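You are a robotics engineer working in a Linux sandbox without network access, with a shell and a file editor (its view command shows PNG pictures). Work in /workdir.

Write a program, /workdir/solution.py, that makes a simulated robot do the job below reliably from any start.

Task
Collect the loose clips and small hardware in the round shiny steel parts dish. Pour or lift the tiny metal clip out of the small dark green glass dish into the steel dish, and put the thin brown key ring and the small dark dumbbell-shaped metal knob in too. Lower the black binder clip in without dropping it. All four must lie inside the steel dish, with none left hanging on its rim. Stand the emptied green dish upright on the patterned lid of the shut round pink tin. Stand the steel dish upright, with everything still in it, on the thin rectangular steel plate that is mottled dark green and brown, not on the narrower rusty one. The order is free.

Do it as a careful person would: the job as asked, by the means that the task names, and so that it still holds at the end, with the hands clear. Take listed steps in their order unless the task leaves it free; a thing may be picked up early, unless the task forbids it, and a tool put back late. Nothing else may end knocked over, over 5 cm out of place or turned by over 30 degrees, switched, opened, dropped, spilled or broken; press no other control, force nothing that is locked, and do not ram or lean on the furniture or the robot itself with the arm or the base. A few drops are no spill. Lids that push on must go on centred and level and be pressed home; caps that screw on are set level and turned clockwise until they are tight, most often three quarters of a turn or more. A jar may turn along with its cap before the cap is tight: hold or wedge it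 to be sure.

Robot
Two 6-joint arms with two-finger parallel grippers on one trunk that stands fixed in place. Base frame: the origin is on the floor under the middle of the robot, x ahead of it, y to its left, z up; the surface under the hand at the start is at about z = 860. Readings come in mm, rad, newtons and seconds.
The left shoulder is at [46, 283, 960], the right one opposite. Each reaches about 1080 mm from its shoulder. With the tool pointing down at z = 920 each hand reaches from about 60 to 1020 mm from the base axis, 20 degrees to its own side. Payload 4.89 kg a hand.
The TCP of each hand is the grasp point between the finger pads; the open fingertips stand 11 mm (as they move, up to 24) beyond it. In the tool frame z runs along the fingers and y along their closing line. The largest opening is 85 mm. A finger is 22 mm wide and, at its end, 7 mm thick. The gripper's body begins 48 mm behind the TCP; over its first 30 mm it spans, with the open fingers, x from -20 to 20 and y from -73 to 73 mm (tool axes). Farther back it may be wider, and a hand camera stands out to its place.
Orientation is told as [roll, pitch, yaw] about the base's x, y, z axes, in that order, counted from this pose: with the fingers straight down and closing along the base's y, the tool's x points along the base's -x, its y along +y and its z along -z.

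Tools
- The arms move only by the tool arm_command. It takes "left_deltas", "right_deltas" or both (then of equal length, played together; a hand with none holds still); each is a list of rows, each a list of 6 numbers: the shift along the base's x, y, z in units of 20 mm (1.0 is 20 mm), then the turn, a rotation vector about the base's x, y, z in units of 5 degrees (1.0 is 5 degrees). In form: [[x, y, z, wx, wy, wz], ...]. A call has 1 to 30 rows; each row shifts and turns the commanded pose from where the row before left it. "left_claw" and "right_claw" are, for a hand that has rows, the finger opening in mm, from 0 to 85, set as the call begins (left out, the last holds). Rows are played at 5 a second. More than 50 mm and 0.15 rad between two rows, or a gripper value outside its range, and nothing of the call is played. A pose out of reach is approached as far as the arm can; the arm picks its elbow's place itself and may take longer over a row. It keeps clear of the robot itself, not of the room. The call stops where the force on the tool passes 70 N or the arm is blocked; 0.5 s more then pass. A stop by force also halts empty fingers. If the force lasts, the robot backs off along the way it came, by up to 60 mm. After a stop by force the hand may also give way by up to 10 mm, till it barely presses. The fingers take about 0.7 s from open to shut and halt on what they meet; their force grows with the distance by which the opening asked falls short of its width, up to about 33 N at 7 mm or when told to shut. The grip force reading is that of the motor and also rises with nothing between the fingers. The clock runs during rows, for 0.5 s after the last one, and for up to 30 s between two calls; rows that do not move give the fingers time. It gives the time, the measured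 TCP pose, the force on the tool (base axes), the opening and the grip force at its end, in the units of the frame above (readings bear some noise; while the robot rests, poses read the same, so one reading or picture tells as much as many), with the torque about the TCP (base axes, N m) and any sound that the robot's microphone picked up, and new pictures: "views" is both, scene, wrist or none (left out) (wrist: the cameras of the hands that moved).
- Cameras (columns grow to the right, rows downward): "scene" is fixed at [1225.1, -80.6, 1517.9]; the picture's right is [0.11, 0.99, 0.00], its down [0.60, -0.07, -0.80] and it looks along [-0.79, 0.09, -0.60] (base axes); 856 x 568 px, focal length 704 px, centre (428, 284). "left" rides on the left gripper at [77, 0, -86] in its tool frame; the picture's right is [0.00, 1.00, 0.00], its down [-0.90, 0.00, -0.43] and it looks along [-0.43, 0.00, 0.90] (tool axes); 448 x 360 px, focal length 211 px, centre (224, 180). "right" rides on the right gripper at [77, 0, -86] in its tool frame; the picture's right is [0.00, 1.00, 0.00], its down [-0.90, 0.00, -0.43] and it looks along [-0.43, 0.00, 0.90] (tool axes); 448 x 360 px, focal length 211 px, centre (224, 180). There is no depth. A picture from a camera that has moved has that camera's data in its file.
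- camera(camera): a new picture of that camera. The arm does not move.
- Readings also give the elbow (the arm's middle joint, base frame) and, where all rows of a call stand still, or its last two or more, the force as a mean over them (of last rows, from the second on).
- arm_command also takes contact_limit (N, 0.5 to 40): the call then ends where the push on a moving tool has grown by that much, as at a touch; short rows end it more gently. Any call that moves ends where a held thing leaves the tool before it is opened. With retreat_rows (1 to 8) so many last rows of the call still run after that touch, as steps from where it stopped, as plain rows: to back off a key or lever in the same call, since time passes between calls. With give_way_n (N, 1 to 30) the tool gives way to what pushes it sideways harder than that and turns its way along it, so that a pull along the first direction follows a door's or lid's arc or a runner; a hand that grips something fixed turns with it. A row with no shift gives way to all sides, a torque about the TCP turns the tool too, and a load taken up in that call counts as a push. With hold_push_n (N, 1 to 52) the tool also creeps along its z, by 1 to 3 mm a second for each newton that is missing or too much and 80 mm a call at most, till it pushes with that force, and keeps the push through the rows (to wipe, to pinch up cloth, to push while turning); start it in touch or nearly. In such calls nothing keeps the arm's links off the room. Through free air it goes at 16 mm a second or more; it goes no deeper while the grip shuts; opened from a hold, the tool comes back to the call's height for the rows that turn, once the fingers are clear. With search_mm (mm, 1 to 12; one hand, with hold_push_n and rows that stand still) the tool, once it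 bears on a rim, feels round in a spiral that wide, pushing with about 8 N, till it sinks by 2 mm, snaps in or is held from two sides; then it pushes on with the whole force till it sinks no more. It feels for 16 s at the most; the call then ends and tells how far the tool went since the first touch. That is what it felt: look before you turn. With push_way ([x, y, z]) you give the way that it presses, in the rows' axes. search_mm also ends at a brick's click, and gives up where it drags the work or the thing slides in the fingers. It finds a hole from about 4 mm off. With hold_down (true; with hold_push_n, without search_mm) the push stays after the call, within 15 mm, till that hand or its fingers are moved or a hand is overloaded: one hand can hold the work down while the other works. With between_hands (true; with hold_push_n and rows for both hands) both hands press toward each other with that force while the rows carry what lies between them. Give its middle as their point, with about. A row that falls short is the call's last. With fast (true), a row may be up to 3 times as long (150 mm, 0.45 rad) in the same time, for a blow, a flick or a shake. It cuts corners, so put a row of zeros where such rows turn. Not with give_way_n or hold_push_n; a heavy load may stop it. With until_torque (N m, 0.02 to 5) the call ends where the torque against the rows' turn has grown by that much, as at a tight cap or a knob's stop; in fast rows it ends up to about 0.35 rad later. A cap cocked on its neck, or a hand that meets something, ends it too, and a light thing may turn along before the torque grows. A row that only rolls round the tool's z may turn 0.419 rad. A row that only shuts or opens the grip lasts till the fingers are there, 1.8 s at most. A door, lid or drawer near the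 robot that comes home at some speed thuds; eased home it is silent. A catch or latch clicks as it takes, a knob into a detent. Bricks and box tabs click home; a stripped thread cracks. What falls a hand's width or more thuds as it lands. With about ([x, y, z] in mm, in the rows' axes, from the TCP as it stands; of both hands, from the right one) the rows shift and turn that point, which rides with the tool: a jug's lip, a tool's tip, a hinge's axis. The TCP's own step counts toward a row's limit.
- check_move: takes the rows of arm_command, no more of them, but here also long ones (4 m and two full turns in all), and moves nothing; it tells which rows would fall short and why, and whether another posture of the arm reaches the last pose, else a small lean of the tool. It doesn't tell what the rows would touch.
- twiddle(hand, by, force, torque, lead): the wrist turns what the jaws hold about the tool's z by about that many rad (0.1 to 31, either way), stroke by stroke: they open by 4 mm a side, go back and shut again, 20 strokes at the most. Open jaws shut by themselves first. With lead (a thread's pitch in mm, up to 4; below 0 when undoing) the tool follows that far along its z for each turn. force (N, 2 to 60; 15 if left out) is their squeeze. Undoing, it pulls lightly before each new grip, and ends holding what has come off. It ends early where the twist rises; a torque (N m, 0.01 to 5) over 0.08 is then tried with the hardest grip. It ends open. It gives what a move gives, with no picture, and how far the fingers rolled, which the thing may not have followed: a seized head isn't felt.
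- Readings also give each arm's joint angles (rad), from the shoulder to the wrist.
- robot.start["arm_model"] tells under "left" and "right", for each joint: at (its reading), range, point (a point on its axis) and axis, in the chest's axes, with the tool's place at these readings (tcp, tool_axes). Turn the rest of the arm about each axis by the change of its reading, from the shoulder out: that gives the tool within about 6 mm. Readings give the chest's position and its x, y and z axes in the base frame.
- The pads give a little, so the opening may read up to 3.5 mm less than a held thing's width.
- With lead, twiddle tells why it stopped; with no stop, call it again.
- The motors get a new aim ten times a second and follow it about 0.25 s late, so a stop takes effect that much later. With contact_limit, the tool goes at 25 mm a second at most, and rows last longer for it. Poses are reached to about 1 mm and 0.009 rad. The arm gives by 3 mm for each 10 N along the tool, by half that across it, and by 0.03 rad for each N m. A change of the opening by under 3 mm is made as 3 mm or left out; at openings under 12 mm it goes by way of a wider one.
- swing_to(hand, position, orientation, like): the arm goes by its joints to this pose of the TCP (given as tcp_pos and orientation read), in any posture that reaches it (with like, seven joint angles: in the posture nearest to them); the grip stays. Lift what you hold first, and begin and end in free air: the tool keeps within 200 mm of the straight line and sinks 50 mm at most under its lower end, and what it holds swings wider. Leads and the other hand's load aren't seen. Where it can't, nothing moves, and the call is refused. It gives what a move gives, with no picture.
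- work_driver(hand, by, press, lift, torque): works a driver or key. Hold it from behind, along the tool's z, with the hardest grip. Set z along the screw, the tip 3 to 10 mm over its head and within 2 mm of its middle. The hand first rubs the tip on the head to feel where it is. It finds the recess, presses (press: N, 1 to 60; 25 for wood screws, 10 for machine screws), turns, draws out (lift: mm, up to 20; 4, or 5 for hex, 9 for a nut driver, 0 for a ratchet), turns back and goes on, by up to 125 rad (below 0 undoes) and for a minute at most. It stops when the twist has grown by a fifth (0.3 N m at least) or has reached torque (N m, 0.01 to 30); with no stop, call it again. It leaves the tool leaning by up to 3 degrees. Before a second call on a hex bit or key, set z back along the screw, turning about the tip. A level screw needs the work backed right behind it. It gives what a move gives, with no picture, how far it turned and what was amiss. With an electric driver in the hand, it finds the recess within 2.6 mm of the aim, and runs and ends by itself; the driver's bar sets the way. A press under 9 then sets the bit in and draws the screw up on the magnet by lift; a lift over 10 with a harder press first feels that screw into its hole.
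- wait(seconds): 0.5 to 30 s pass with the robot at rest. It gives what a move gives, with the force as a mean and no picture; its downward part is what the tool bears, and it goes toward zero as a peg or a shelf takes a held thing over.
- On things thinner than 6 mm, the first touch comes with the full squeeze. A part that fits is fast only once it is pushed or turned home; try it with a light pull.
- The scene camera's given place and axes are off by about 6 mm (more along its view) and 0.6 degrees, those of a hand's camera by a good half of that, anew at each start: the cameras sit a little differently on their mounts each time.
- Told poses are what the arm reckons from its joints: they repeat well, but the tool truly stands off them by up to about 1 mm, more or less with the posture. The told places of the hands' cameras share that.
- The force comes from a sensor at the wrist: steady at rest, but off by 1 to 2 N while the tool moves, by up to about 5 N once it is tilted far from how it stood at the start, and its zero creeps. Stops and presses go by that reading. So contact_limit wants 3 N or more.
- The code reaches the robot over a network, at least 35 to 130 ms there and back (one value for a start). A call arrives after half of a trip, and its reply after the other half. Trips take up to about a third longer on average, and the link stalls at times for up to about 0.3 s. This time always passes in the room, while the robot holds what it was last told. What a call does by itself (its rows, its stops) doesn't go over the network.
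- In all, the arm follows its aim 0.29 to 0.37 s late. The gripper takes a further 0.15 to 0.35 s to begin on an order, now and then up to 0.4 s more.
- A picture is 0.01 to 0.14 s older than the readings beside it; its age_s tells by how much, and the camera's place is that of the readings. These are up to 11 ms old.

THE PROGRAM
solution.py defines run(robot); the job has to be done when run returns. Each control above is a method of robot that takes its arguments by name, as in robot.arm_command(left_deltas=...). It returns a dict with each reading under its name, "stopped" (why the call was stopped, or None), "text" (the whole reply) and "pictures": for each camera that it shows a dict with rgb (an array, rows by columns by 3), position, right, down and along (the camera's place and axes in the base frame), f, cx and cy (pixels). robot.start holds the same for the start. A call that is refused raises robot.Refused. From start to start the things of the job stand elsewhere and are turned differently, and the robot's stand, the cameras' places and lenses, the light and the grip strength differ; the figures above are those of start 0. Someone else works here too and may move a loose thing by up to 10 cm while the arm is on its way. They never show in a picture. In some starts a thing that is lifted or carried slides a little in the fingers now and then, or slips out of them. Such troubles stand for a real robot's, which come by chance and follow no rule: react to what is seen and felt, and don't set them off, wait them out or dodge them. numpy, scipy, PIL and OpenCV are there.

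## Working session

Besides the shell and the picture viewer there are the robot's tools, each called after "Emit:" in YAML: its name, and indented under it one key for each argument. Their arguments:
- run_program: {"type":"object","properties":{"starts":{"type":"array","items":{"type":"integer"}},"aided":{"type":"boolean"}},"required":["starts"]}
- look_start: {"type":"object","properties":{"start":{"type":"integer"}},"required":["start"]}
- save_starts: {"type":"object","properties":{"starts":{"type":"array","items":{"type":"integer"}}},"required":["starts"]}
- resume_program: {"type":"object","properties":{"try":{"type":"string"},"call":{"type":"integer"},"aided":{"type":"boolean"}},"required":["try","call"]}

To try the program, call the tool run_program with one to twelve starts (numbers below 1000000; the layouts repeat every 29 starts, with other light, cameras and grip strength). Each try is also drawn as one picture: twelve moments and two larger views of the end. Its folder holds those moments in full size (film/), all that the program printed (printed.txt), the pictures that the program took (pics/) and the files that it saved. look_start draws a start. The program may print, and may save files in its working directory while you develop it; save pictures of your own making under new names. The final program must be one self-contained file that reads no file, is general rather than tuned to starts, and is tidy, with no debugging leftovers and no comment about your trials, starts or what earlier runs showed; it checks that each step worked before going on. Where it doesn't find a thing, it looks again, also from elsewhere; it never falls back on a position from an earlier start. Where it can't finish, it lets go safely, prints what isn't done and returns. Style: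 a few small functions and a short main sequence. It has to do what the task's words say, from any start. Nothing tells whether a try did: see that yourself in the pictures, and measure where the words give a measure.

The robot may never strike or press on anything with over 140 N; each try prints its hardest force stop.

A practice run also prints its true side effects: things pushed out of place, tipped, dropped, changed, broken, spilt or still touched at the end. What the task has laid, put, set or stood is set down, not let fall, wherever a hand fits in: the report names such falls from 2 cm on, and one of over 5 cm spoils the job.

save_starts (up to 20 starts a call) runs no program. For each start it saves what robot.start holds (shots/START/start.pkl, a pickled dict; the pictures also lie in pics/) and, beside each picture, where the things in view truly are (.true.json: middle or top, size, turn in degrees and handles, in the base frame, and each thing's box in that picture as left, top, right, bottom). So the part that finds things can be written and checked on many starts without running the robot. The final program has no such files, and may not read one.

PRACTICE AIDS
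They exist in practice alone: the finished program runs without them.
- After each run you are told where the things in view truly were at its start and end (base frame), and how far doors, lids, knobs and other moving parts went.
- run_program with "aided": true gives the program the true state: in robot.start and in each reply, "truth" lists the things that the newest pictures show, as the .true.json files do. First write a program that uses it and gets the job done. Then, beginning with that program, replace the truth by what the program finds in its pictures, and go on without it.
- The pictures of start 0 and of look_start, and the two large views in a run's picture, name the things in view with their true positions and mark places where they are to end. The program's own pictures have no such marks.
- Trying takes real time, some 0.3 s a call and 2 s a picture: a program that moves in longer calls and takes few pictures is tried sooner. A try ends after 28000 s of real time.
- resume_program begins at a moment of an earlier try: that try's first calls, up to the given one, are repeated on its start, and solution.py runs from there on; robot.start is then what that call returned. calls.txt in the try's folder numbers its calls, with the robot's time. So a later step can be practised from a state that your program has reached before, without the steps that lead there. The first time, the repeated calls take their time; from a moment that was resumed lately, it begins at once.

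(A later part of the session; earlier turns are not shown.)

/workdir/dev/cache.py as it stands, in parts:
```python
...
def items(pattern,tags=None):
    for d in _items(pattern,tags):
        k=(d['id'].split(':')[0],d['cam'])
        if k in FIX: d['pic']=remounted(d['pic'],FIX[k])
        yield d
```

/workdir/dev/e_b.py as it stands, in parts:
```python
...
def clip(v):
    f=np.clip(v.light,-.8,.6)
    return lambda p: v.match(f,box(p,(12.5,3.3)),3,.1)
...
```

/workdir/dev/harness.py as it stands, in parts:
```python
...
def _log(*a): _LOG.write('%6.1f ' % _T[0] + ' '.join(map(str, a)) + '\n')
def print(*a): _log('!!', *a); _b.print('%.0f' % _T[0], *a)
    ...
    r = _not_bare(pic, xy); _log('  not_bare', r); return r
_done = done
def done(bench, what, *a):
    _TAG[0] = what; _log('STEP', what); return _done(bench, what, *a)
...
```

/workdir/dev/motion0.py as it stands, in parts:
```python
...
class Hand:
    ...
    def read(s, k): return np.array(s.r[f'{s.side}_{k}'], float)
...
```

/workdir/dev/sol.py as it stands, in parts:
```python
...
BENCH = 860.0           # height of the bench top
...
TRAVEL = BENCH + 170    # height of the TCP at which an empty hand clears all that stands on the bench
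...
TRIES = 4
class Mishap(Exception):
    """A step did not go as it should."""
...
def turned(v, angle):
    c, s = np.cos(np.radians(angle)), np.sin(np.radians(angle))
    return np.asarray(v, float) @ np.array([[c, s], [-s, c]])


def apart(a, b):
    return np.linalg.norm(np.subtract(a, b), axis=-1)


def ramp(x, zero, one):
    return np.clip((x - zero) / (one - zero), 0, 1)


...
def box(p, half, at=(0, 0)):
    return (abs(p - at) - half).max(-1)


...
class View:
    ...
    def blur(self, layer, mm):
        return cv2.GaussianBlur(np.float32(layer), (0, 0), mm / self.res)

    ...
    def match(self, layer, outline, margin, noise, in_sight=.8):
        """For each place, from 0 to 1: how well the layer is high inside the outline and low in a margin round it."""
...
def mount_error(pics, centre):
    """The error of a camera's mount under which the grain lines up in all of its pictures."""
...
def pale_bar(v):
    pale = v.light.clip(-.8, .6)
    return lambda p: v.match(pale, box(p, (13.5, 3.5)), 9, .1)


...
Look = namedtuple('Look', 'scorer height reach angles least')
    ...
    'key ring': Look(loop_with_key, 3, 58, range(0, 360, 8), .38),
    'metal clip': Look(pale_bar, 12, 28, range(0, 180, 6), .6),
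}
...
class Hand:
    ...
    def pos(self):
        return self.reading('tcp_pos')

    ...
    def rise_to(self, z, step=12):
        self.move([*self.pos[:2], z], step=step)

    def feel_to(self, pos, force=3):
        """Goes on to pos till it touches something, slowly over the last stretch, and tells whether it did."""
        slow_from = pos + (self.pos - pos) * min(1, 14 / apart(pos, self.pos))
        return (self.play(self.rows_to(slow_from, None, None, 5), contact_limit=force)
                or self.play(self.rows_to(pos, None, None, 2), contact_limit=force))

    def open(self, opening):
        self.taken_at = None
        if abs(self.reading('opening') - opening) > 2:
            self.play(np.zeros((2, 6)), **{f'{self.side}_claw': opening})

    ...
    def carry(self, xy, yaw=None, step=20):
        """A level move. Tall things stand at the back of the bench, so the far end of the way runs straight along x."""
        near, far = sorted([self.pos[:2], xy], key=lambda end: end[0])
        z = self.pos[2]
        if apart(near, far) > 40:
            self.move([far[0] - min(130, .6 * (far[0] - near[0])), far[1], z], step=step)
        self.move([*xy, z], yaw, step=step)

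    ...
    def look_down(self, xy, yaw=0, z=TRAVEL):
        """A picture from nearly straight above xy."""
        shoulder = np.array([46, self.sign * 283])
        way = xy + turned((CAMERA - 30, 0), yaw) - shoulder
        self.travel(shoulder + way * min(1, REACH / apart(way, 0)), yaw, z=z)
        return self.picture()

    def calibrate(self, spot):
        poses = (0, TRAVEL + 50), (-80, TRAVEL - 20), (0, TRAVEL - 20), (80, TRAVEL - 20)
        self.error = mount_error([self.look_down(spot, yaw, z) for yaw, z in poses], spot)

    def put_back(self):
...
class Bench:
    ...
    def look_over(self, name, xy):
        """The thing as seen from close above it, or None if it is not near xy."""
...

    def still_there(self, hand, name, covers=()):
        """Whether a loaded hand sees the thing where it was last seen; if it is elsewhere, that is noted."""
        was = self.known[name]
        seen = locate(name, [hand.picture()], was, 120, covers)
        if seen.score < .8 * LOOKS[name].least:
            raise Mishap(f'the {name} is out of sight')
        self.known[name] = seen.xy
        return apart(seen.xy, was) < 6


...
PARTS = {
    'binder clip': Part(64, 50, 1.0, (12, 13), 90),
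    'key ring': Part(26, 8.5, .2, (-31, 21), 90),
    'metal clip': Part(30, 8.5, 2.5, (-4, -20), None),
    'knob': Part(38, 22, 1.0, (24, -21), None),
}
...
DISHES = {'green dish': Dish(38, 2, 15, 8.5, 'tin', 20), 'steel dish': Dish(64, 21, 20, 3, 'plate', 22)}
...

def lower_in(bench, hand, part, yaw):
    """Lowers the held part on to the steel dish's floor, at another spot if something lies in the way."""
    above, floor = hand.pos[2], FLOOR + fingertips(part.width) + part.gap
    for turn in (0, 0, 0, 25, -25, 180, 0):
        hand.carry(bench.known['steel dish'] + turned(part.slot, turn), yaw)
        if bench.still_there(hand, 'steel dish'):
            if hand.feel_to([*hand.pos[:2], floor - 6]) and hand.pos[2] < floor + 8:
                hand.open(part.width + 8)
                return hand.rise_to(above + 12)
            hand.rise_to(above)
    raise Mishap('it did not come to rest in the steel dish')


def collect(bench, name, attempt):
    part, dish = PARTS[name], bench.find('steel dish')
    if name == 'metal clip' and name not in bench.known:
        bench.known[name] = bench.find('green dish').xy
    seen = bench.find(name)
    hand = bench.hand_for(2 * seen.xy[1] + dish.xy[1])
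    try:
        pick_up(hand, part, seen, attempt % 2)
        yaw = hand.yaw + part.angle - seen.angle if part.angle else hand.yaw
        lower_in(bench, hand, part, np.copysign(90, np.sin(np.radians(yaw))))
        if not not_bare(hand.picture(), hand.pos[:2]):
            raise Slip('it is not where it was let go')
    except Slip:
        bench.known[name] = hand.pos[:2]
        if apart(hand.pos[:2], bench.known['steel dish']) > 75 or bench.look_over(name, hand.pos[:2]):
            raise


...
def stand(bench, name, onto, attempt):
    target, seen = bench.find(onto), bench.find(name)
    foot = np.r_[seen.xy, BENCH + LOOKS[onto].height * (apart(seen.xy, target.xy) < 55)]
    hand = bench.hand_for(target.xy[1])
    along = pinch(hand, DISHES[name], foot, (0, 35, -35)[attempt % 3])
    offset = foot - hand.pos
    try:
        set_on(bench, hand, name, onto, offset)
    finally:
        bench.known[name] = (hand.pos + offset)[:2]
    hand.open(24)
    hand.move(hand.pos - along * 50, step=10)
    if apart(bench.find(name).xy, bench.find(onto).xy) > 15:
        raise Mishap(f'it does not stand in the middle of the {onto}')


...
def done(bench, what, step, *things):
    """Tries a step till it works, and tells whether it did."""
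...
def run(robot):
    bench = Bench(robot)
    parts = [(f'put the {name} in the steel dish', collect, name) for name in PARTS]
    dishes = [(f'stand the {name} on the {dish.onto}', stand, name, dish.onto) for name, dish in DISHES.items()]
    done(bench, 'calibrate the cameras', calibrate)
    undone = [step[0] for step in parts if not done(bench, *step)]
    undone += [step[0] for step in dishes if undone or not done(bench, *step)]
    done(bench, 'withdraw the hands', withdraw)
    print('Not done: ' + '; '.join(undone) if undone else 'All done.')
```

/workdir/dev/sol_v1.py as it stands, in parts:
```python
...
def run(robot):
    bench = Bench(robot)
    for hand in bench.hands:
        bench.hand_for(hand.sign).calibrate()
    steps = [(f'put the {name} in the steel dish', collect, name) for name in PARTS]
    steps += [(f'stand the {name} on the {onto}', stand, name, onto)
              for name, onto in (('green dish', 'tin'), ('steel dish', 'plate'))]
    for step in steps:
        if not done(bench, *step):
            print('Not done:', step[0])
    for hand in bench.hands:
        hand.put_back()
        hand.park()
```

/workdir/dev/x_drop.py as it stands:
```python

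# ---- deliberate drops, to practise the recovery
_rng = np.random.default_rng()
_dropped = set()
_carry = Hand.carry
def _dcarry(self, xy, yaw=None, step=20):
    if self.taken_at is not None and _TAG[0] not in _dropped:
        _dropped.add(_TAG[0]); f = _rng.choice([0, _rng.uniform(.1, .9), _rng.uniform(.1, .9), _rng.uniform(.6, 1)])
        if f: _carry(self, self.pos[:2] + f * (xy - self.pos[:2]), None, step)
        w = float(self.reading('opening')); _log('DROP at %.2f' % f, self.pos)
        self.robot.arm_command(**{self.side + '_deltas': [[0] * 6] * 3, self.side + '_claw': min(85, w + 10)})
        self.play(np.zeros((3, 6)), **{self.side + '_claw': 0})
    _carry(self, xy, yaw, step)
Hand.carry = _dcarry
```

```bash
cd /workdir/dev; cp sol.py sol_v2.py; python - <<'EOF'
s=open('sol.py').read()
def rep(a,b):
    global s
    assert s.count(a)==1,(s.count(a),a)
    s=s.replace(a,b)
rep('''        poses = (0, TRAVEL + 50), (-80, TRAVEL - 20), (0, TRAVEL - 20), (80, TRAVEL - 20)
        self.error = mount_error([self.look_down(spot, yaw, z) for yaw, z in poses], spot)
''','''        """Finds the error of the camera's mount from views of the bench round this spot."""
        poses = ((0, 70), 0, 50), ((-50, 0), -80, -20), ((0, -70), 0, -20), ((50, 0), 80, -20), ((0, 0), 0, 10)
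        self.error = mount_error([self.look_down(spot + shift, yaw, TRAVEL + up) for shift, yaw, up in poses], spot)
''')
rep('''    pale = v.light.clip(-.8, .6)
    return lambda p: v.match(pale, box(p, (13.5, 3.5)), 9, .1)
''','''    pale = v.light.clip(-.8, .6) - 3 * v.yellow.clip(-.2, .05)
    not_green = ramp(v.blur(v.red, 2), -.28, -.21)
    return lambda p: v.match(pale, box(p, (13.5, 3.5)), 5, .15) * not_green
''')
rep("Look(pale_bar, 12, 28, range(0, 180, 6), .6)","Look(pale_bar, 12, 24, range(0, 180, 6), .7)")
rep("(12, 13), 90)","(12, 16), 90)")
rep("(-4, -20), None)","(-6, -28), None)")
rep("(24, -21), None)","(22, -24), None)")
rep('''    for turn in (0, 0, 0, 25, -25, 180, 0):
        hand.carry(bench.known['steel dish'] + turned(part.slot, turn), yaw)
        if bench.still_there(hand, 'steel dish'):
            if hand.feel_to([*hand.pos[:2], floor - 6]) and hand.pos[2] < floor + 8:
                hand.open(part.width + 8)
                return hand.rise_to(above + 12)
            hand.rise_to(above)
    raise Mishap('it did not come to rest in the steel dish')
''','''    for turn in (0, 30, -30, 70, -70, 180):
        carry_over_dish(bench, hand, turned(part.slot, turn), yaw)
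        if hand.feel_to([*hand.pos[:2], floor - 6]) and hand.pos[2] < floor + 12:
            hand.open(part.width + 8)
            return hand.rise_to(above + 12)
        hand.rise_to(above)
    raise Mishap('it did not come to rest in the steel dish')
''')
rep('''def lower_in(bench, hand, part, yaw):
''','''def carry_over_dish(bench, hand, slot, yaw):
    """Brings the held part above its place in the steel dish, following the dish if that has been moved."""
    for _ in range(TRIES):
        hand.carry(bench.known['steel dish'] + slot, yaw)
        if bench.still_there(hand, 'steel dish'):
            return
    raise Mishap('the steel dish is not where it was')


def lower_in(bench, hand, part, yaw):
''')
rep('''        if apart(hand.pos[:2], bench.known['steel dish']) > 75 or bench.look_over(name, hand.pos[:2]):
            raise
''','''        if apart(hand.pos[:2], bench.known['steel dish']) > 50 or bench.look_over(name, hand.pos[:2]):
            raise
    del bench.known[name]
''')
rep('''    foot = np.r_[seen.xy, BENCH''','''    if bench.loose_part_at(target.xy, 85) or bench.loose_part_at(seen.xy, 40):
        raise Mishap('a loose part is in the way')
    foot = np.r_[seen.xy, BENCH''')
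rep('''    def still_there(self, hand, name, covers=()):''','''    def loose_part_at(self, xy, within):
        return any(apart(self.known[name], xy) < within for name in PARTS if name in self.known)

    def still_there(self, hand, name, covers=()):''')
rep('''    parts = [(f'put the {name} in the steel dish', collect, name) for name in PARTS]
    dishes = [(f'stand the {name} on the {dish.onto}', stand, name, dish.onto) for name, dish in DISHES.items()]
    done(bench, 'calibrate the cameras', calibrate)
    undone = [step[0] for step in parts if not done(bench, *step)]
    undone += [step[0] for step in dishes if undone or not done(bench, *step)]
    done(bench, 'withdraw the hands', withdraw)
    print('Not done: ' + '; '.join(undone) if undone else 'All done.')
''','''    steps = [(f'put the {name} in the steel dish', collect, name) for name in PARTS]
    steps += [(f'stand the {name} on the {dish.onto}', stand, name, dish.onto) for name, dish in DISHES.items()]
    done(bench, 'calibrate the cameras', calibrate)
    for _ in range(2):   # a part that lay too close to a dish can be got at once the dish is on its stand
        steps = [step for step in steps if not done(bench, *step)]
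    done(bench, 'withdraw the hands', withdraw)
    print('Not done: ' + '; '.join(step[0] for step in steps) if steps else 'All done.')
''')
open('sol.py','w').write(s)
h=open('harness.py').read()
if '_mount_error' not in h:
    h=h.replace("_done = done\n","_mount_error = mount_error\ndef mount_error(pics, centre):\n    t0 = _time.process_time(); e = _mount_error(pics, centre); _log('  MOUNT', ' '.join('%.2f' % x for x in e), '%.1fs' % (_time.process_time() - t0)); return e\n_done = done\n")
    open('harness.py','w').write(h)
EOF
awk 'length>120' sol.py; cat sol.py harness.py > ../solution.py; python -c "import sol"; grep -n -A12 'green steel plate' layouts.txt | head -40
```

```text
144:green steel plate
145-   0 [654.0, -263.0, 861.0] [171.0, 89.0, 2.0] 62.0 0 [860.0, 862.0]  
146-   1 [579.0, -333.0, 861.0] [171.0, 89.0, 2.0] -79.0 0 [860.0, 862.0]  
147-   2 [479.0, -409.0, 861.0] [171.0, 89.0, 2.0] -16.0 0 [860.0, 862.0]  
148-   3 [713.0, -323.0, 861.0] [171.0, 89.0, 2.0] 6.0 0 [860.0, 862.0]  
149-   4 [482.0, -311.0, 861.0] [171.0, 89.0, 2.0] 75.0 0 [860.0, 862.0]  
150-   5 [487.0, -282.0, 861.0] [171.0, 89.0, 2.0] 120.0 0 [860.0, 862.0]  
151-   6 [606.0, -220.0, 861.0] [171.0, 89.0, 2.0] 173.0 0 [860.0, 862.0]  
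152-   7 [556.0, -381.0, 861.0] [171.0, 89.0, 2.0] -5.0 0 [860.0, 862.0]  
153-   8 [656.0, -193.0, 861.0] [171.0, 89.0, 2.0] -4.0 0 [860.0, 862.0]  
154-   9 [528.0, -423.0, 861.0] [171.0, 89.0, 2.0] 136.0 0 [860.0, 862.0]  
155-   10 [685.0, -406.0, 861.0] [171.0, 89.0, 2.0] -173.0 0 [860.0, 862.0]  
156-   11 [708.0, -328.0, 861.0] [171.0, 89.0, 2.0] 85.0 0 [860.0, 862.0]  
```

Emit:
run_program:
  starts: [110,111,112,113,114,115]

```text
start 110: the program ran to its end; ended at 408 s after 212 calls; force stops 0; side effects: none; picture: runs/015_start110/film.png
truly, at the start (base frame, mm): binder clip middle [641.0, -338.0, 871.0], turned 24.0 degrees; steel parts dish middle [346.0, 153.0, 881.0], turned 114.0 degrees; metal clip middle [550.0, 200.0, 868.0], turned 90.0 degrees; key ring middle [376.0, -205.0, 864.0], turned 172.0 degrees; metal knob middle [716.0, 151.0, 871.0], turned 90.0 degrees; dark green dish middle [550.0, 200.0, 866.0], turned 90.0 degrees; tin lid middle [682.0, 323.0, 876.0], turned 90.0 degrees; green steel plate middle [605.0, -333.0, 861.0], turned 12.0 degrees; clip jaw middle [547.0, 197.0, 872.0], turned to -0.0 degrees (shut 0.0, open 25.0); round tin middle [682.0, 323.0, 869.0], turned 90.0 degrees; scale pan middle [695.0, 25.0, 972.0], slid to 0.0 (shut 0.0, open 20.0); black power test lead middle [629.0, 482.0, 883.0]; round steel block middle [692.0, 102.0, 877.0], turned 90.0 degrees; wrapped cable hank middle [779.0, 225.0, 882.0], turned 90.0 degrees; spring scale middle [716.0, 23.0, 904.0], turned 84.0 degrees; thin black lead middle [891.0, 263.0, 881.0]
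truly, at the end (base frame, mm): binder clip middle [621.0, -306.0, 885.0], turned 0.0 degrees; steel parts dish middle [605.0, -333.0, 883.0], turned 113.0 degrees; metal clip middle [601.0, -362.0, 879.0], turned 48.0 degrees; key ring middle [572.0, -336.0, 880.0], turned 93.0 degrees; metal knob middle [626.0, -358.0, 887.0], turned 87.0 degrees; dark green dish middle [682.0, 322.0, 885.0], turned 90.0 degrees; tin lid middle [682.0, 323.0, 876.0], turned 90.0 degrees; green steel plate middle [605.0, -333.0, 861.0], turned 12.0 degrees; red test plug middle [605.0, 645.0, 963.0], turned 90.0 degrees; clip jaw middle [597.0, -362.0, 883.0], turned to -0.0 degrees (shut 0.0, open 25.0); black power test lead middle [629.0, 482.0, 883.0]; hinge leaf middle [638.0, -488.0, 862.0], turned 76.0 degrees; clip handle middle [620.0, -318.0, 887.0], turned to -0.0 degrees (shut 0.0, open 32.0); figure-eight plug middle [650.0, -600.0, 897.0], turned 90.0 degrees; hinge leaf middle [650.0, -452.0, 862.0], turned 98.0 degrees; hinge leaf middle [651.0, -523.0, 862.0], turned 110.0 degrees
truly, parts that move: clip jaw turns from 0 (shut) to 25 (open) degrees: -0 at the start, -0 to -0 on the way, -0 at the end; scale pan slides from 0 (shut) to 20 (open) mm: 0 at the start, 0 to 0 on the way, 0 at the end; supply switch turns from -12 (shut) to 12 (open) degrees: -12 at the start, -12 to -12 on the way, -12 at the end; clip handle turns from 0 (shut) to 32 (open) degrees: -0 at the start, -0 to -0 on the way, -0 at the end; up key slides from 0 (shut) to 1 (open) mm: -0 at the start, -0 to -0 on the way, -0 at the end; home key slides from 0 (shut) to 1 (open) mm: -0 at the start, -0 to -0 on the way, -0 at the end; preset store key slides from 0 (shut) to 1 (open) mm: -0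 at the start, -0 to -0 on the way, -0 at the end; blue up key slides from 0 (shut) to 1 (open) mm: -0 at the start, -0 to -0 on the way, -0 at the end
180 Could not put the key ring in the steel dish: the fingers did not shut on it
408 All done.

start 111: the program ran to its end; ended at 369 s after 195 calls; force stops 0; side effects: none; picture: runs/015_start111/film.png
truly, at the start (base frame, mm): binder clip middle [560.0, -281.0, 871.0], turned 102.0 degrees; steel parts dish middle [388.0, 55.0, 881.0], turned 83.0 degrees; metal clip middle [550.0, 200.0, 868.0], turned 90.0 degrees; key ring middle [454.0, -174.0, 864.0], turned -67.0 degrees; metal knob middle [716.0, 151.0, 871.0], turned 90.0 degrees; dark green dish middle [550.0, 200.0, 866.0], turned 90.0 degrees; tin lid middle [682.0, 323.0, 876.0], turned 90.0 degrees; green steel plate middle [547.0, -315.0, 861.0], turned 91.0 degrees; clip jaw middle [547.0, 197.0, 872.0], turned to -0.0 degrees (shut 0.0, open 25.0); round tin middle [682.0, 323.0, 869.0], turned 90.0 degrees; clip handle middle [571.0, -278.0, 873.0], turned to -0.0 degrees (shut 0.0, open 32.0); black power test lead middle [629.0, 482.0, 883.0]; scale pan middle [695.0, 25.0, 972.0], slid to 0.0 (shut 0.0, open 20.0); round steel block middle [692.0, 101.0, 877.0], turned 90.0 degrees; long bolt middle [711.0, -87.0, 868.0], turned 90.0 degrees; wrapped cable hank middle [779.0, 225.0, 882.0], turned 90.0 degrees
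truly, at the end (base frame, mm): binder clip middle [565.0, -287.0, 885.0], turned -1.0 degrees; steel parts dish middle [548.0, -316.0, 883.0], turned 82.0 degrees; metal clip middle [543.0, -343.0, 879.0], turned 48.0 degrees; key ring middle [517.0, -319.0, 880.0], turned 92.0 degrees; metal knob middle [570.0, -339.0, 887.0], turned 87.0 degrees; dark green dish middle [683.0, 323.0, 885.0], turned 89.0 degrees; tin lid middle [682.0, 323.0, 876.0], turned 90.0 degrees; green steel plate middle [547.0, -315.0, 861.0], turned 91.0 degrees; clip jaw middle [539.0, -343.0, 883.0], turned to -0.0 degrees (shut 0.0, open 25.0); red test plug middle [605.0, 645.0, 963.0], turned 90.0 degrees; clip handle middle [565.0, -299.0, 887.0], turned to -0.0 degrees (shut 0.0, open 32.0); black power test lead middle [629.0, 482.0, 883.0]; hinge leaf middle [638.0, -488.0, 862.0], turned 76.0 degrees; hinge leaf middle [650.0, -452.0, 862.0], turned 98.0 degrees; hinge leaf middle [651.0, -524.0, 862.0], turned 110.0 degrees; supply switch middle [669.0, 616.0, 908.0], turned to -12.0 degrees (shut -12.0, open 12.0)
truly, parts that move: clip jaw turns from 0 (shut) to 25 (open) degrees: -0 at the start, -0 to -0 on the way, -0 at the end; clip handle turns from 0 (shut) to 32 (open) degrees: -0 at the start, -0 to -0 on the way, -0 at the end; scale pan slides from 0 (shut) to 20 (open) mm: 0 at the start, 0 to 0 on the way, 0 at the end; supply switch turns from -12 (shut) to 12 (open) degrees: -12 at the start, -12 to -12 on the way, -12 at the end; preset store key slides from 0 (shut) to 1 (open) mm: -0 at the start, -0 to -0 on the way, -0 at the end; home key slides from 0 (shut) to 1 (open) mm: -0 at the start, -0 to -0 on the way, -0 at the end; blue up key slides from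 0 (shut) to 1 (open) mm: -0 at the start, -0 to -0 on the way, -0 at the end; blue right key slides from 0 (shut) to 1 (open) mm: -0 at the start, -0 to -0 on the way, -0 at the end
369 All done.

start 112: the program ran to its end; ended at 368 s after 195 calls; force stops 0; side effects: none; picture: runs/015_start112/film.png
truly, at the start (base frame, mm): binder clip middle [526.0, -224.0, 871.0], turned -75.0 degrees; steel parts dish middle [375.0, 110.0, 881.0], turned 25.0 degrees; metal clip middle [550.0, 200.0, 868.0], turned 90.0 degrees; key ring middle [500.0, -334.0, 864.0], turned 171.0 degrees; metal knob middle [716.0, 151.0, 871.0], turned 90.0 degrees; dark green dish middle [550.0, 200.0, 866.0], turned 90.0 degrees; tin lid middle [682.0, 323.0, 876.0], turned 90.0 degrees; green steel plate middle [537.0, -189.0, 861.0], turned -86.0 degrees; clip jaw middle [547.0, 197.0, 872.0], turned to -0.0 degrees (shut 0.0, open 25.0); scale pan middle [695.0, 25.0, 972.0], slid to 0.0 (shut 0.0, open 20.0); clip handle middle [515.0, -227.0, 873.0], turned to -0.0 degrees (shut 0.0, open 32.0); spring scale middle [716.0, 23.0, 904.0], turned 84.0 degrees; round tin middle [682.0, 323.0, 869.0], turned 90.0 degrees; long bolt middle [711.0, -87.0, 868.0], turned 90.0 degrees; round steel block middle [692.0, 101.0, 877.0], turned 90.0 degrees; gasket eye middle [757.0, -126.0, 871.0], turned 88.0 degrees
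truly, at the end (base frame, mm): binder clip middle [553.0, -158.0, 885.0], turned 3.0 degrees; steel parts dish middle [538.0, -188.0, 883.0], turned 26.0 degrees; metal clip middle [532.0, -216.0, 879.0], turned 48.0 degrees; key ring middle [505.0, -189.0, 880.0], turned 95.0 degrees; metal knob middle [560.0, -210.0, 887.0], turned 89.0 degrees; dark green dish middle [683.0, 323.0, 885.0], turned 89.0 degrees; tin lid middle [682.0, 323.0, 876.0], turned 90.0 degrees; green steel plate middle [537.0, -189.0, 861.0], turned -86.0 degrees; red test plug middle [605.0, 645.0, 963.0], turned 90.0 degrees; black power test lead middle [629.0, 482.0, 883.0]; hinge leaf middle [638.0, -488.0, 862.0], turned 76.0 degrees; figure-eight plug middle [650.0, -600.0, 897.0], turned 90.0 degrees; hinge leaf middle [650.0, -452.0, 862.0], turned 98.0 degrees; clip jaw middle [528.0, -216.0, 883.0], turned to -0.0 degrees (shut 0.0, open 25.0); hinge leaf middle [651.0, -524.0, 862.0], turned 110.0 degrees; supply switch middle [669.0, 616.0, 908.0], turned to -12.0 degrees (shut -12.0, open 12.0)
truly, parts that move: clip jaw turns from 0 (shut) to 25 (open) degrees: -0 at the start, -0 to -0 on the way, -0 at the end; scale pan slides from 0 (shut) to 20 (open) mm: 0 at the start, 0 to 0 on the way, 0 at the end; clip handle turns from 0 (shut) to 32 (open) degrees: -0 at the start, -0 to -0 on the way, -0 at the end; supply switch turns from -12 (shut) to 12 (open) degrees: -12 at the start, -12 to -12 on the way, -12 at the end; home key slides from 0 (shut) to 1 (open) mm: -0 at the start, -0 to -0 on the way, -0 at the end; preset store key slides from 0 (shut) to 1 (open) mm: -0 at the start, -0 to -0 on the way, -0 at the end; blue up key slides from 0 (shut) to 1 (open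) mm: -0 at the start, -0 to -0 on the way, -0 at the end
368 All done.

start 113: the program ran to its end; ended at 364 s after 195 calls; force stops 0; side effects: none; picture: runs/015_start113/film.png
truly, at the start (base frame, mm): binder clip middle [578.0, -166.0, 871.0], turned 48.0 degrees; steel parts dish middle [331.0, 128.0, 881.0], turned 34.0 degrees; metal clip middle [500.0, 250.0, 868.0], turned 90.0 degrees; key ring middle [378.0, -97.0, 864.0], turned -106.0 degrees; metal knob middle [666.0, 201.0, 871.0], turned 90.0 degrees; dark green dish middle [500.0, 250.0, 866.0], turned 90.0 degrees; tin lid middle [632.0, 373.0, 876.0], turned 90.0 degrees; green steel plate middle [543.0, -176.0, 861.0], turned 37.0 degrees; clip jaw middle [497.0, 247.0, 872.0], turned to -0.0 degrees (shut 0.0, open 25.0); round tin middle [632.0, 373.0, 869.0], turned 90.0 degrees; scale pan middle [645.0, 75.0, 972.0], slid to 0.0 (shut 0.0, open 20.0); clip handle middle [587.0, -174.0, 873.0], turned to -0.0 degrees (shut 0.0, open 32.0); black power test lead middle [579.0, 532.0, 883.0]; round steel block middle [642.0, 151.0, 877.0], turned 90.0 degrees; spring scale middle [666.0, 73.0, 904.0], turned 84.0 degrees; long bolt middle [661.0, -37.0, 868.0], turned 90.0 degrees
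truly, at the end (base frame, mm): binder clip middle [564.0, -149.0, 885.0], turned -3.0 degrees; steel parts dish middle [545.0, -174.0, 883.0], turned 30.0 degrees; metal clip middle [539.0, -203.0, 879.0], turned 46.0 degrees; key ring middle [514.0, -177.0, 880.0], turned 88.0 degrees; metal knob middle [567.0, -202.0, 887.0], turned 85.0 degrees; dark green dish middle [631.0, 374.0, 885.0], turned 89.0 degrees; tin lid middle [632.0, 373.0, 876.0], turned 90.0 degrees; green steel plate middle [543.0, -176.0, 861.0], turned 37.0 degrees; black power test lead middle [579.0, 532.0, 883.0]; figure-eight plug middle [600.0, -550.0, 897.0], turned 90.0 degrees; hinge leaf middle [588.0, -438.0, 862.0], turned 76.0 degrees; hinge leaf middle [601.0, -474.0, 862.0], turned 110.0 degrees; hinge leaf middle [600.0, -402.0, 862.0], turned 98.0 degrees; round tin middle [632.0, 373.0, 869.0], turned 90.0 degrees; clip jaw middle [535.0, -203.0, 883.0], turned to -0.0 degrees (shut 0.0, open 25.0); 12 volt supply middle [585.0, 734.0, 905.0], turned 0.0 degrees
truly, parts that move: clip jaw turns from 0 (shut) to 25 (open) degrees: -0 at the start, -0 to -0 on the way, -0 at the end; scale pan slides from 0 (shut) to 20 (open) mm: 0 at the start, 0 to 0 on the way, 0 at the end; clip handle turns from 0 (shut) to 32 (open) degrees: -0 at the start, -0 to -0 on the way, -0 at the end; supply switch turns from -12 (shut) to 12 (open) degrees: -12 at the start, -12 to -12 on the way, -12 at the end; preset store key slides from 0 (shut) to 1 (open) mm: -0 at the start, -0 to -0 on the way, -0 at the end; up key slides from 0 (shut) to 1 (open) mm: -0 at the start, -0 to -0 on the way, -0 at the end; home key slides from 0 (shut) to 1 (open) mm: -0 at the start, -0 to -0 on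 the way, -0 at the end; left key slides from 0 (shut) to 1 (open) mm: -0 at the start, -0 to -0 on the way, -0 at the end
364 All done.

start 114: the program ran to its end; ended at 381 s after 195 calls; force stops 0; side effects: none; picture: runs/015_start114/film.png
truly, at the start (base frame, mm): binder clip middle [564.0, -356.0, 871.0], turned -95.0 degrees; steel parts dish middle [378.0, 4.0, 881.0], turned 113.0 degrees; metal clip middle [550.0, 200.0, 868.0], turned 90.0 degrees; key ring middle [301.0, -162.0, 864.0], turned 43.0 degrees; metal knob middle [716.0, 151.0, 871.0], turned 90.0 degrees; dark green dish middle [550.0, 200.0, 866.0], turned 90.0 degrees; tin lid middle [682.0, 323.0, 876.0], turned 90.0 degrees; green steel plate middle [586.0, -327.0, 861.0], turned -107.0 degrees; round tin middle [682.0, 323.0, 869.0], turned 90.0 degrees; clip jaw middle [547.0, 197.0, 872.0], turned to -0.0 degrees (shut 0.0, open 25.0); black power test lead middle [629.0, 482.0, 883.0]; scale pan middle [695.0, 25.0, 972.0], slid to 0.0 (shut 0.0, open 20.0); round steel block middle [692.0, 101.0, 877.0], turned 90.0 degrees; wrapped cable hank middle [779.0, 225.0, 882.0], turned 90.0 degrees; clip handle middle [552.0, -355.0, 873.0], turned to -0.0 degrees (shut 0.0, open 32.0); supply switch middle [669.0, 616.0, 908.0], turned to -12.0 degrees (shut -12.0, open 12.0)
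truly, at the end (base frame, mm): binder clip middle [603.0, -306.0, 885.0], turned 0.0 degrees; steel parts dish middle [588.0, -328.0, 883.0], turned 114.0 degrees; metal clip middle [584.0, -356.0, 879.0], turned 49.0 degrees; key ring middle [555.0, -334.0, 880.0], turned 93.0 degrees; metal knob middle [609.0, -353.0, 887.0], turned 89.0 degrees; dark green dish middle [682.0, 324.0, 885.0], turned 90.0 degrees; tin lid middle [682.0, 323.0, 876.0], turned 90.0 degrees; green steel plate middle [586.0, -327.0, 861.0], turned -107.0 degrees; clip jaw middle [580.0, -356.0, 883.0], turned to -0.0 degrees (shut 0.0, open 25.0); black power test lead middle [629.0, 482.0, 883.0]; clip handle middle [603.0, -318.0, 887.0], turned to -0.0 degrees (shut 0.0, open 32.0); hinge leaf middle [638.0, -488.0, 862.0], turned 76.0 degrees; figure-eight plug middle [650.0, -600.0, 897.0], turned 90.0 degrees; hinge leaf middle [650.0, -452.0, 862.0], turned 98.0 degrees; hinge leaf middle [651.0, -524.0, 862.0], turned 110.0 degrees; mains plug middle [583.0, -790.0, 930.0], turned 90.0 degrees
truly, parts that move: clip jaw turns from 0 (shut) to 25 (open) degrees: -0 at the start, -0 to -0 on the way, -0 at the end; scale pan slides from 0 (shut) to 20 (open) mm: 0 at the start, 0 to 0 on the way, 0 at the end; clip handle turns from 0 (shut) to 32 (open) degrees: -0 at the start, -0 to -0 on the way, -0 at the end; supply switch turns from -12 (shut) to 12 (open) degrees: -12 at the start, -12 to -12 on the way, -12 at the end; preset store key slides from 0 (shut) to 1 (open) mm: -0 at the start, -0 to -0 on the way, -0 at the end; right key slides from 0 (shut) to 1 (open) mm: -0 at the start, -0 to -0 on the way, -0 at the end; home key slides from 0 (shut) to 1 (open) mm: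 -0 at the start, -0 to -0 on the way, -0 at the end
381 All done.

start 115: the program ran to its end; ended at 373 s after 197 calls; force stops 0; side effects: none; picture: runs/015_start115/film.png
truly, at the start (base frame, mm): binder clip middle [701.0, -425.0, 871.0], turned 19.0 degrees; steel parts dish middle [343.0, 126.0, 881.0], turned -175.0 degrees; metal clip middle [550.0, 150.0, 868.0], turned 90.0 degrees; key ring middle [518.0, -400.0, 864.0], turned -167.0 degrees; metal knob middle [716.0, 101.0, 871.0], turned 90.0 degrees; dark green dish middle [550.0, 150.0, 866.0], turned 90.0 degrees; tin lid middle [682.0, 273.0, 876.0], turned 90.0 degrees; green steel plate middle [665.0, -417.0, 861.0], turned 8.0 degrees; clip jaw middle [547.0, 147.0, 872.0], turned to -0.0 degrees (shut 0.0, open 25.0); scale pan middle [695.0, -25.0, 972.0], slid to 0.0 (shut 0.0, open 20.0); round tin middle [682.0, 273.0, 869.0], turned 90.0 degrees; round steel block middle [692.0, 51.0, 877.0], turned 90.0 degrees; spring scale middle [716.0, -27.0, 904.0], turned 84.0 degrees; black power test lead middle [629.0, 432.0, 883.0]; wrapped cable hank middle [779.0, 175.0, 882.0], turned 90.0 degrees; white signal lead middle [792.0, 24.0, 866.0]
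truly, at the end (base frame, mm): binder clip middle [683.0, -392.0, 885.0], turned -3.0 degrees; steel parts dish middle [665.0, -417.0, 883.0], turned -179.0 degrees; metal clip middle [661.0, -446.0, 879.0], turned 46.0 degrees; key ring middle [633.0, -422.0, 880.0], turned 88.0 degrees; metal knob middle [687.0, -445.0, 887.0], turned 85.0 degrees; dark green dish middle [682.0, 274.0, 885.0], turned 88.0 degrees; tin lid middle [682.0, 273.0, 876.0], turned 90.0 degrees; green steel plate middle [665.0, -417.0, 861.0], turned 8.0 degrees; red test plug middle [605.0, 595.0, 963.0], turned 90.0 degrees; black power test lead middle [629.0, 432.0, 883.0]; clip jaw middle [657.0, -446.0, 883.0], turned to -0.0 degrees (shut 0.0, open 25.0); hinge leaf middle [638.0, -538.0, 862.0], turned 76.0 degrees; 12 volt supply middle [635.0, 634.0, 905.0], turned 0.0 degrees; supply switch middle [669.0, 566.0, 908.0], turned to -12.0 degrees (shut -12.0, open 12.0); hinge leaf middle [650.0, -502.0, 862.0], turned 98.0 degrees; hinge leaf middle [651.0, -574.0, 862.0], turned 110.0 degrees
truly, parts that move: clip jaw turns from 0 (shut) to 25 (open) degrees: -0 at the start, -0 to -0 on the way, -0 at the end; scale pan slides from 0 (shut) to 20 (open) mm: 0 at the start, 0 to 0 on the way, 0 at the end; supply switch turns from -12 (shut) to 12 (open) degrees: -12 at the start, -12 to -12 on the way, -12 at the end; clip handle turns from 0 (shut) to 32 (open) degrees: -0 at the start, -0 to -0 on the way, -0 at the end; home key slides from 0 (shut) to 1 (open) mm: -0 at the start, -0 to -0 on the way, -0 at the end; blue up key slides from 0 (shut) to 1 (open) mm: -0 at the start, -0 to -0 on the way, -0 at the end
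373 All done.
```

```bash
cd /workdir; grep -H MOUNT runs/015*/log.txt; grep -H 'locate metal clip' runs/015*/log.txt | cut -c1-140; dev/show 015_start110 130 230
```

```text
runs/015_start110/log.txt:  15.8   MOUNT 1.31 -0.65 -0.70 -0.12 0.05 -0.19 0.4s
runs/015_start110/log.txt:  34.1   MOUNT -4.38 2.09 -4.03 -0.45 0.11 0.31 0.3s
runs/015_start111/log.txt:  15.5   MOUNT 0.94 0.24 -4.91 -0.00 -0.14 -0.27 0.4s
runs/015_start111/log.txt:  31.4   MOUNT 1.83 -0.95 5.80 0.01 0.06 -0.42 0.3s
runs/015_start112/log.txt:  15.7   MOUNT 0.81 -2.91 4.50 0.00 -0.10 -0.46 0.3s
runs/015_start112/log.txt:  32.1   MOUNT 2.18 -0.75 3.56 -0.46 -0.22 0.10 0.3s
runs/015_start113/log.txt:  15.4   MOUNT -0.76 1.53 -6.25 0.04 0.33 -0.10 0.4s
runs/015_start113/log.txt:  31.6   MOUNT -2.24 -1.08 2.74 -0.20 -0.04 -0.02 0.4s
runs/015_start114/log.txt:  15.3   MOUNT -1.71 0.51 -0.97 0.40 0.25 -0.18 0.3s
runs/015_start114/log.txt:  33.3   MOUNT 0.70 1.77 2.27 -0.02 -0.46 -0.00 0.3s
runs/015_start115/log.txt:  15.6   MOUNT 0.11 1.35 -1.71 0.22 0.18 0.13 0.4s
runs/015_start115/log.txt:  31.6   MOUNT -0.14 1.74 2.90 -0.00 0.18 0.05 0.3s
runs/015_start110/log.txt: 231.1   locate metal clip r 100 at [550. 199.] -> 0.86 [547.5 197.5] 132  0.2s pic 35
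runs/015_start111/log.txt: 196.5   locate metal clip r 100 at [549. 200.] -> 0.86 [547.5 197. ] 132  0.2s pic 32
runs/015_start112/log.txt: 195.8   locate metal clip r 100 at [549. 200.] -> 0.86 [547.5 197. ] 132  0.2s pic 32
runs/015_start113/log.txt: 195.5   locate metal clip r 100 at [500. 250.] -> 0.87 [496.5 247. ] 132  0.2s pic 32
runs/015_start114/log.txt: 202.6   locate metal clip r 100 at [549. 200.] -> 0.84 [546. 197.] 132  0.2s pic 32
runs/015_start115/log.txt: 201.6   locate metal clip r 100 at [550. 150.] -> 0.87 [547.5 146.5] 132  0.2s pic 32
 132.4   locate steel dish r 100 at [345. 151.] -> 0.74 [346.5 152.5] 0  pic 26
 165.1   locate key ring r 100 at [ 352. -198.] -> 0.52 [ 351.  -201.5] 176  pic 27
 170.1   call 79 right [ 351.2 -201.5 1029.8] open 26.2 F [0.5, 0.2, 0.0] claw 26 
 176.2   call 82 right [ 351.6 -201.5  883.4] open 26.2 F [0.2, 0.0, 1.4]  touch
 178.7   call 84 right [ 351.4 -201.5  884.7] open 0.0 F [0.4, 0.1, 0.5] claw 0 
 180.2   call 85 right [ 351.4 -201.5  884.7] open 25.9 F [0.4, 0.1, 0.5] claw 26.2 
 180.2 !! Could not put the key ring in the steel dish: the fingers did not shut on it
 186.7   locate steel dish r 100 at [346. 152.] -> 0.74 [346.5 152.5] 0  pic 28
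 191.3   locate key ring r 100 at [ 351. -202.] -> 0.45 [ 432. -218.] 184  pic 29
 194.1   locate key ring r 100 at [ 432. -218.] -> 0.52 [ 433.5 -216.5] 184  pic 30
 202.9   call 98 right [ 433.6 -216.5  883.7] open 25.9 F [0.6, 0.3, 0.9]  touch
 205.4   call 100 right [ 433.7 -216.6  884.7] open 8.0 F [0.2, 0.2, 0.9] claw 0 
 213.2   locate steel dish r 120 at [346. 152.] -> 0.63 [346.5 154. ] 0  pic 31
 217.1   call 106 right [314.6 173.5 898.8] open 8.0 F [0.6, 0.6, 1.5]  touch
 218.6   call 107 right [314.6 173.5 898.8] open 16.8 F [0.5, 0.6, 0.8] claw 16.5 
 220.1   not_bare True
 220.1 STEP put the metal clip in the steel dish
 227.8   locate steel dish r 100 at [346. 154.] -> 0.73 [346.5 152.5] 0  pic 33
```

View /workdir/runs/015_start110/film.png

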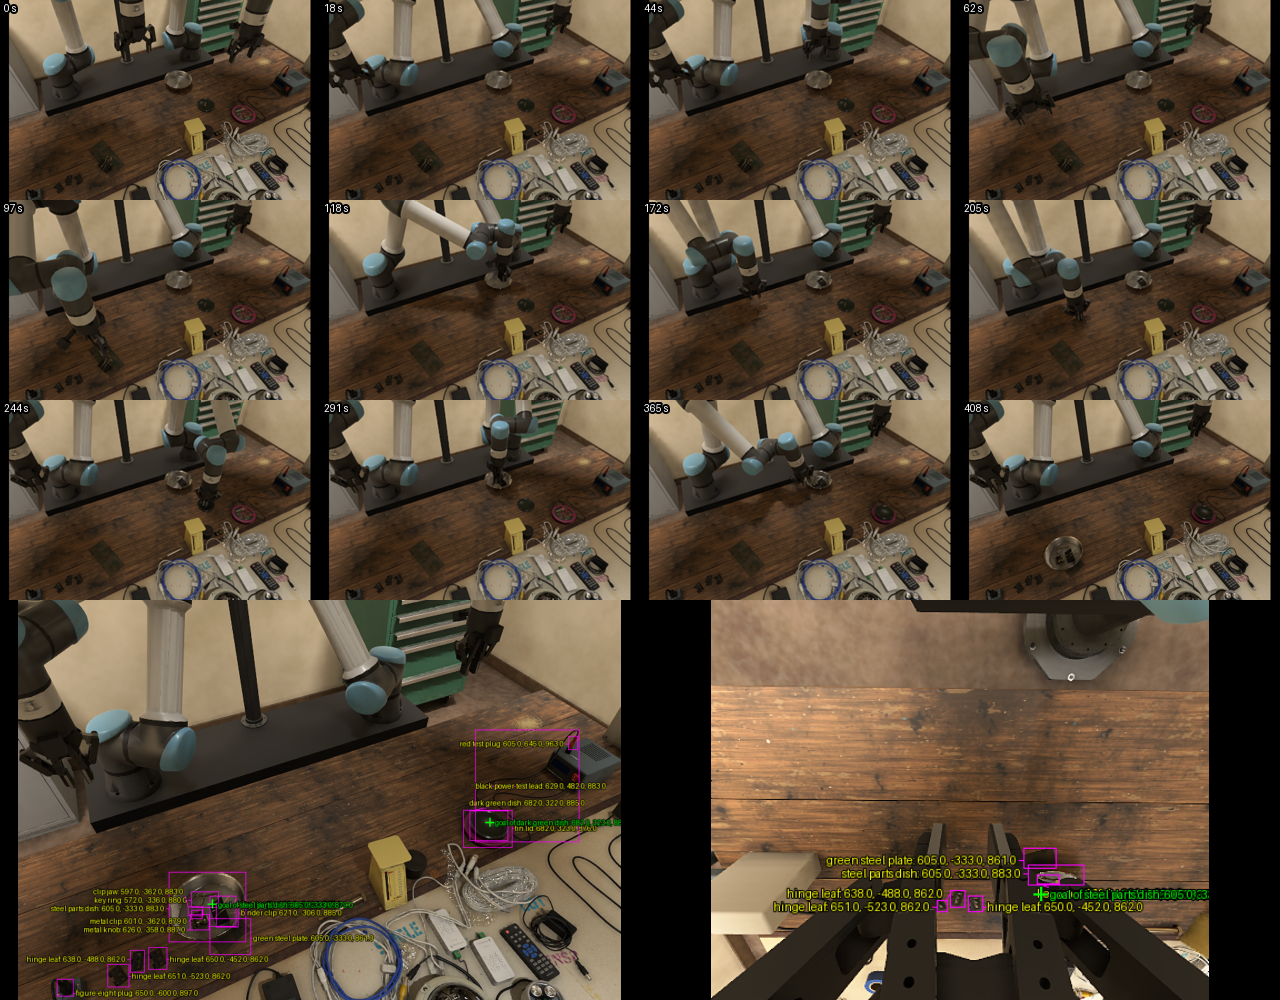

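```bash
cd /workdir/dev; cat sol.py harness.py x_drop.py > ../solution.py
```

```text
(no output)
```

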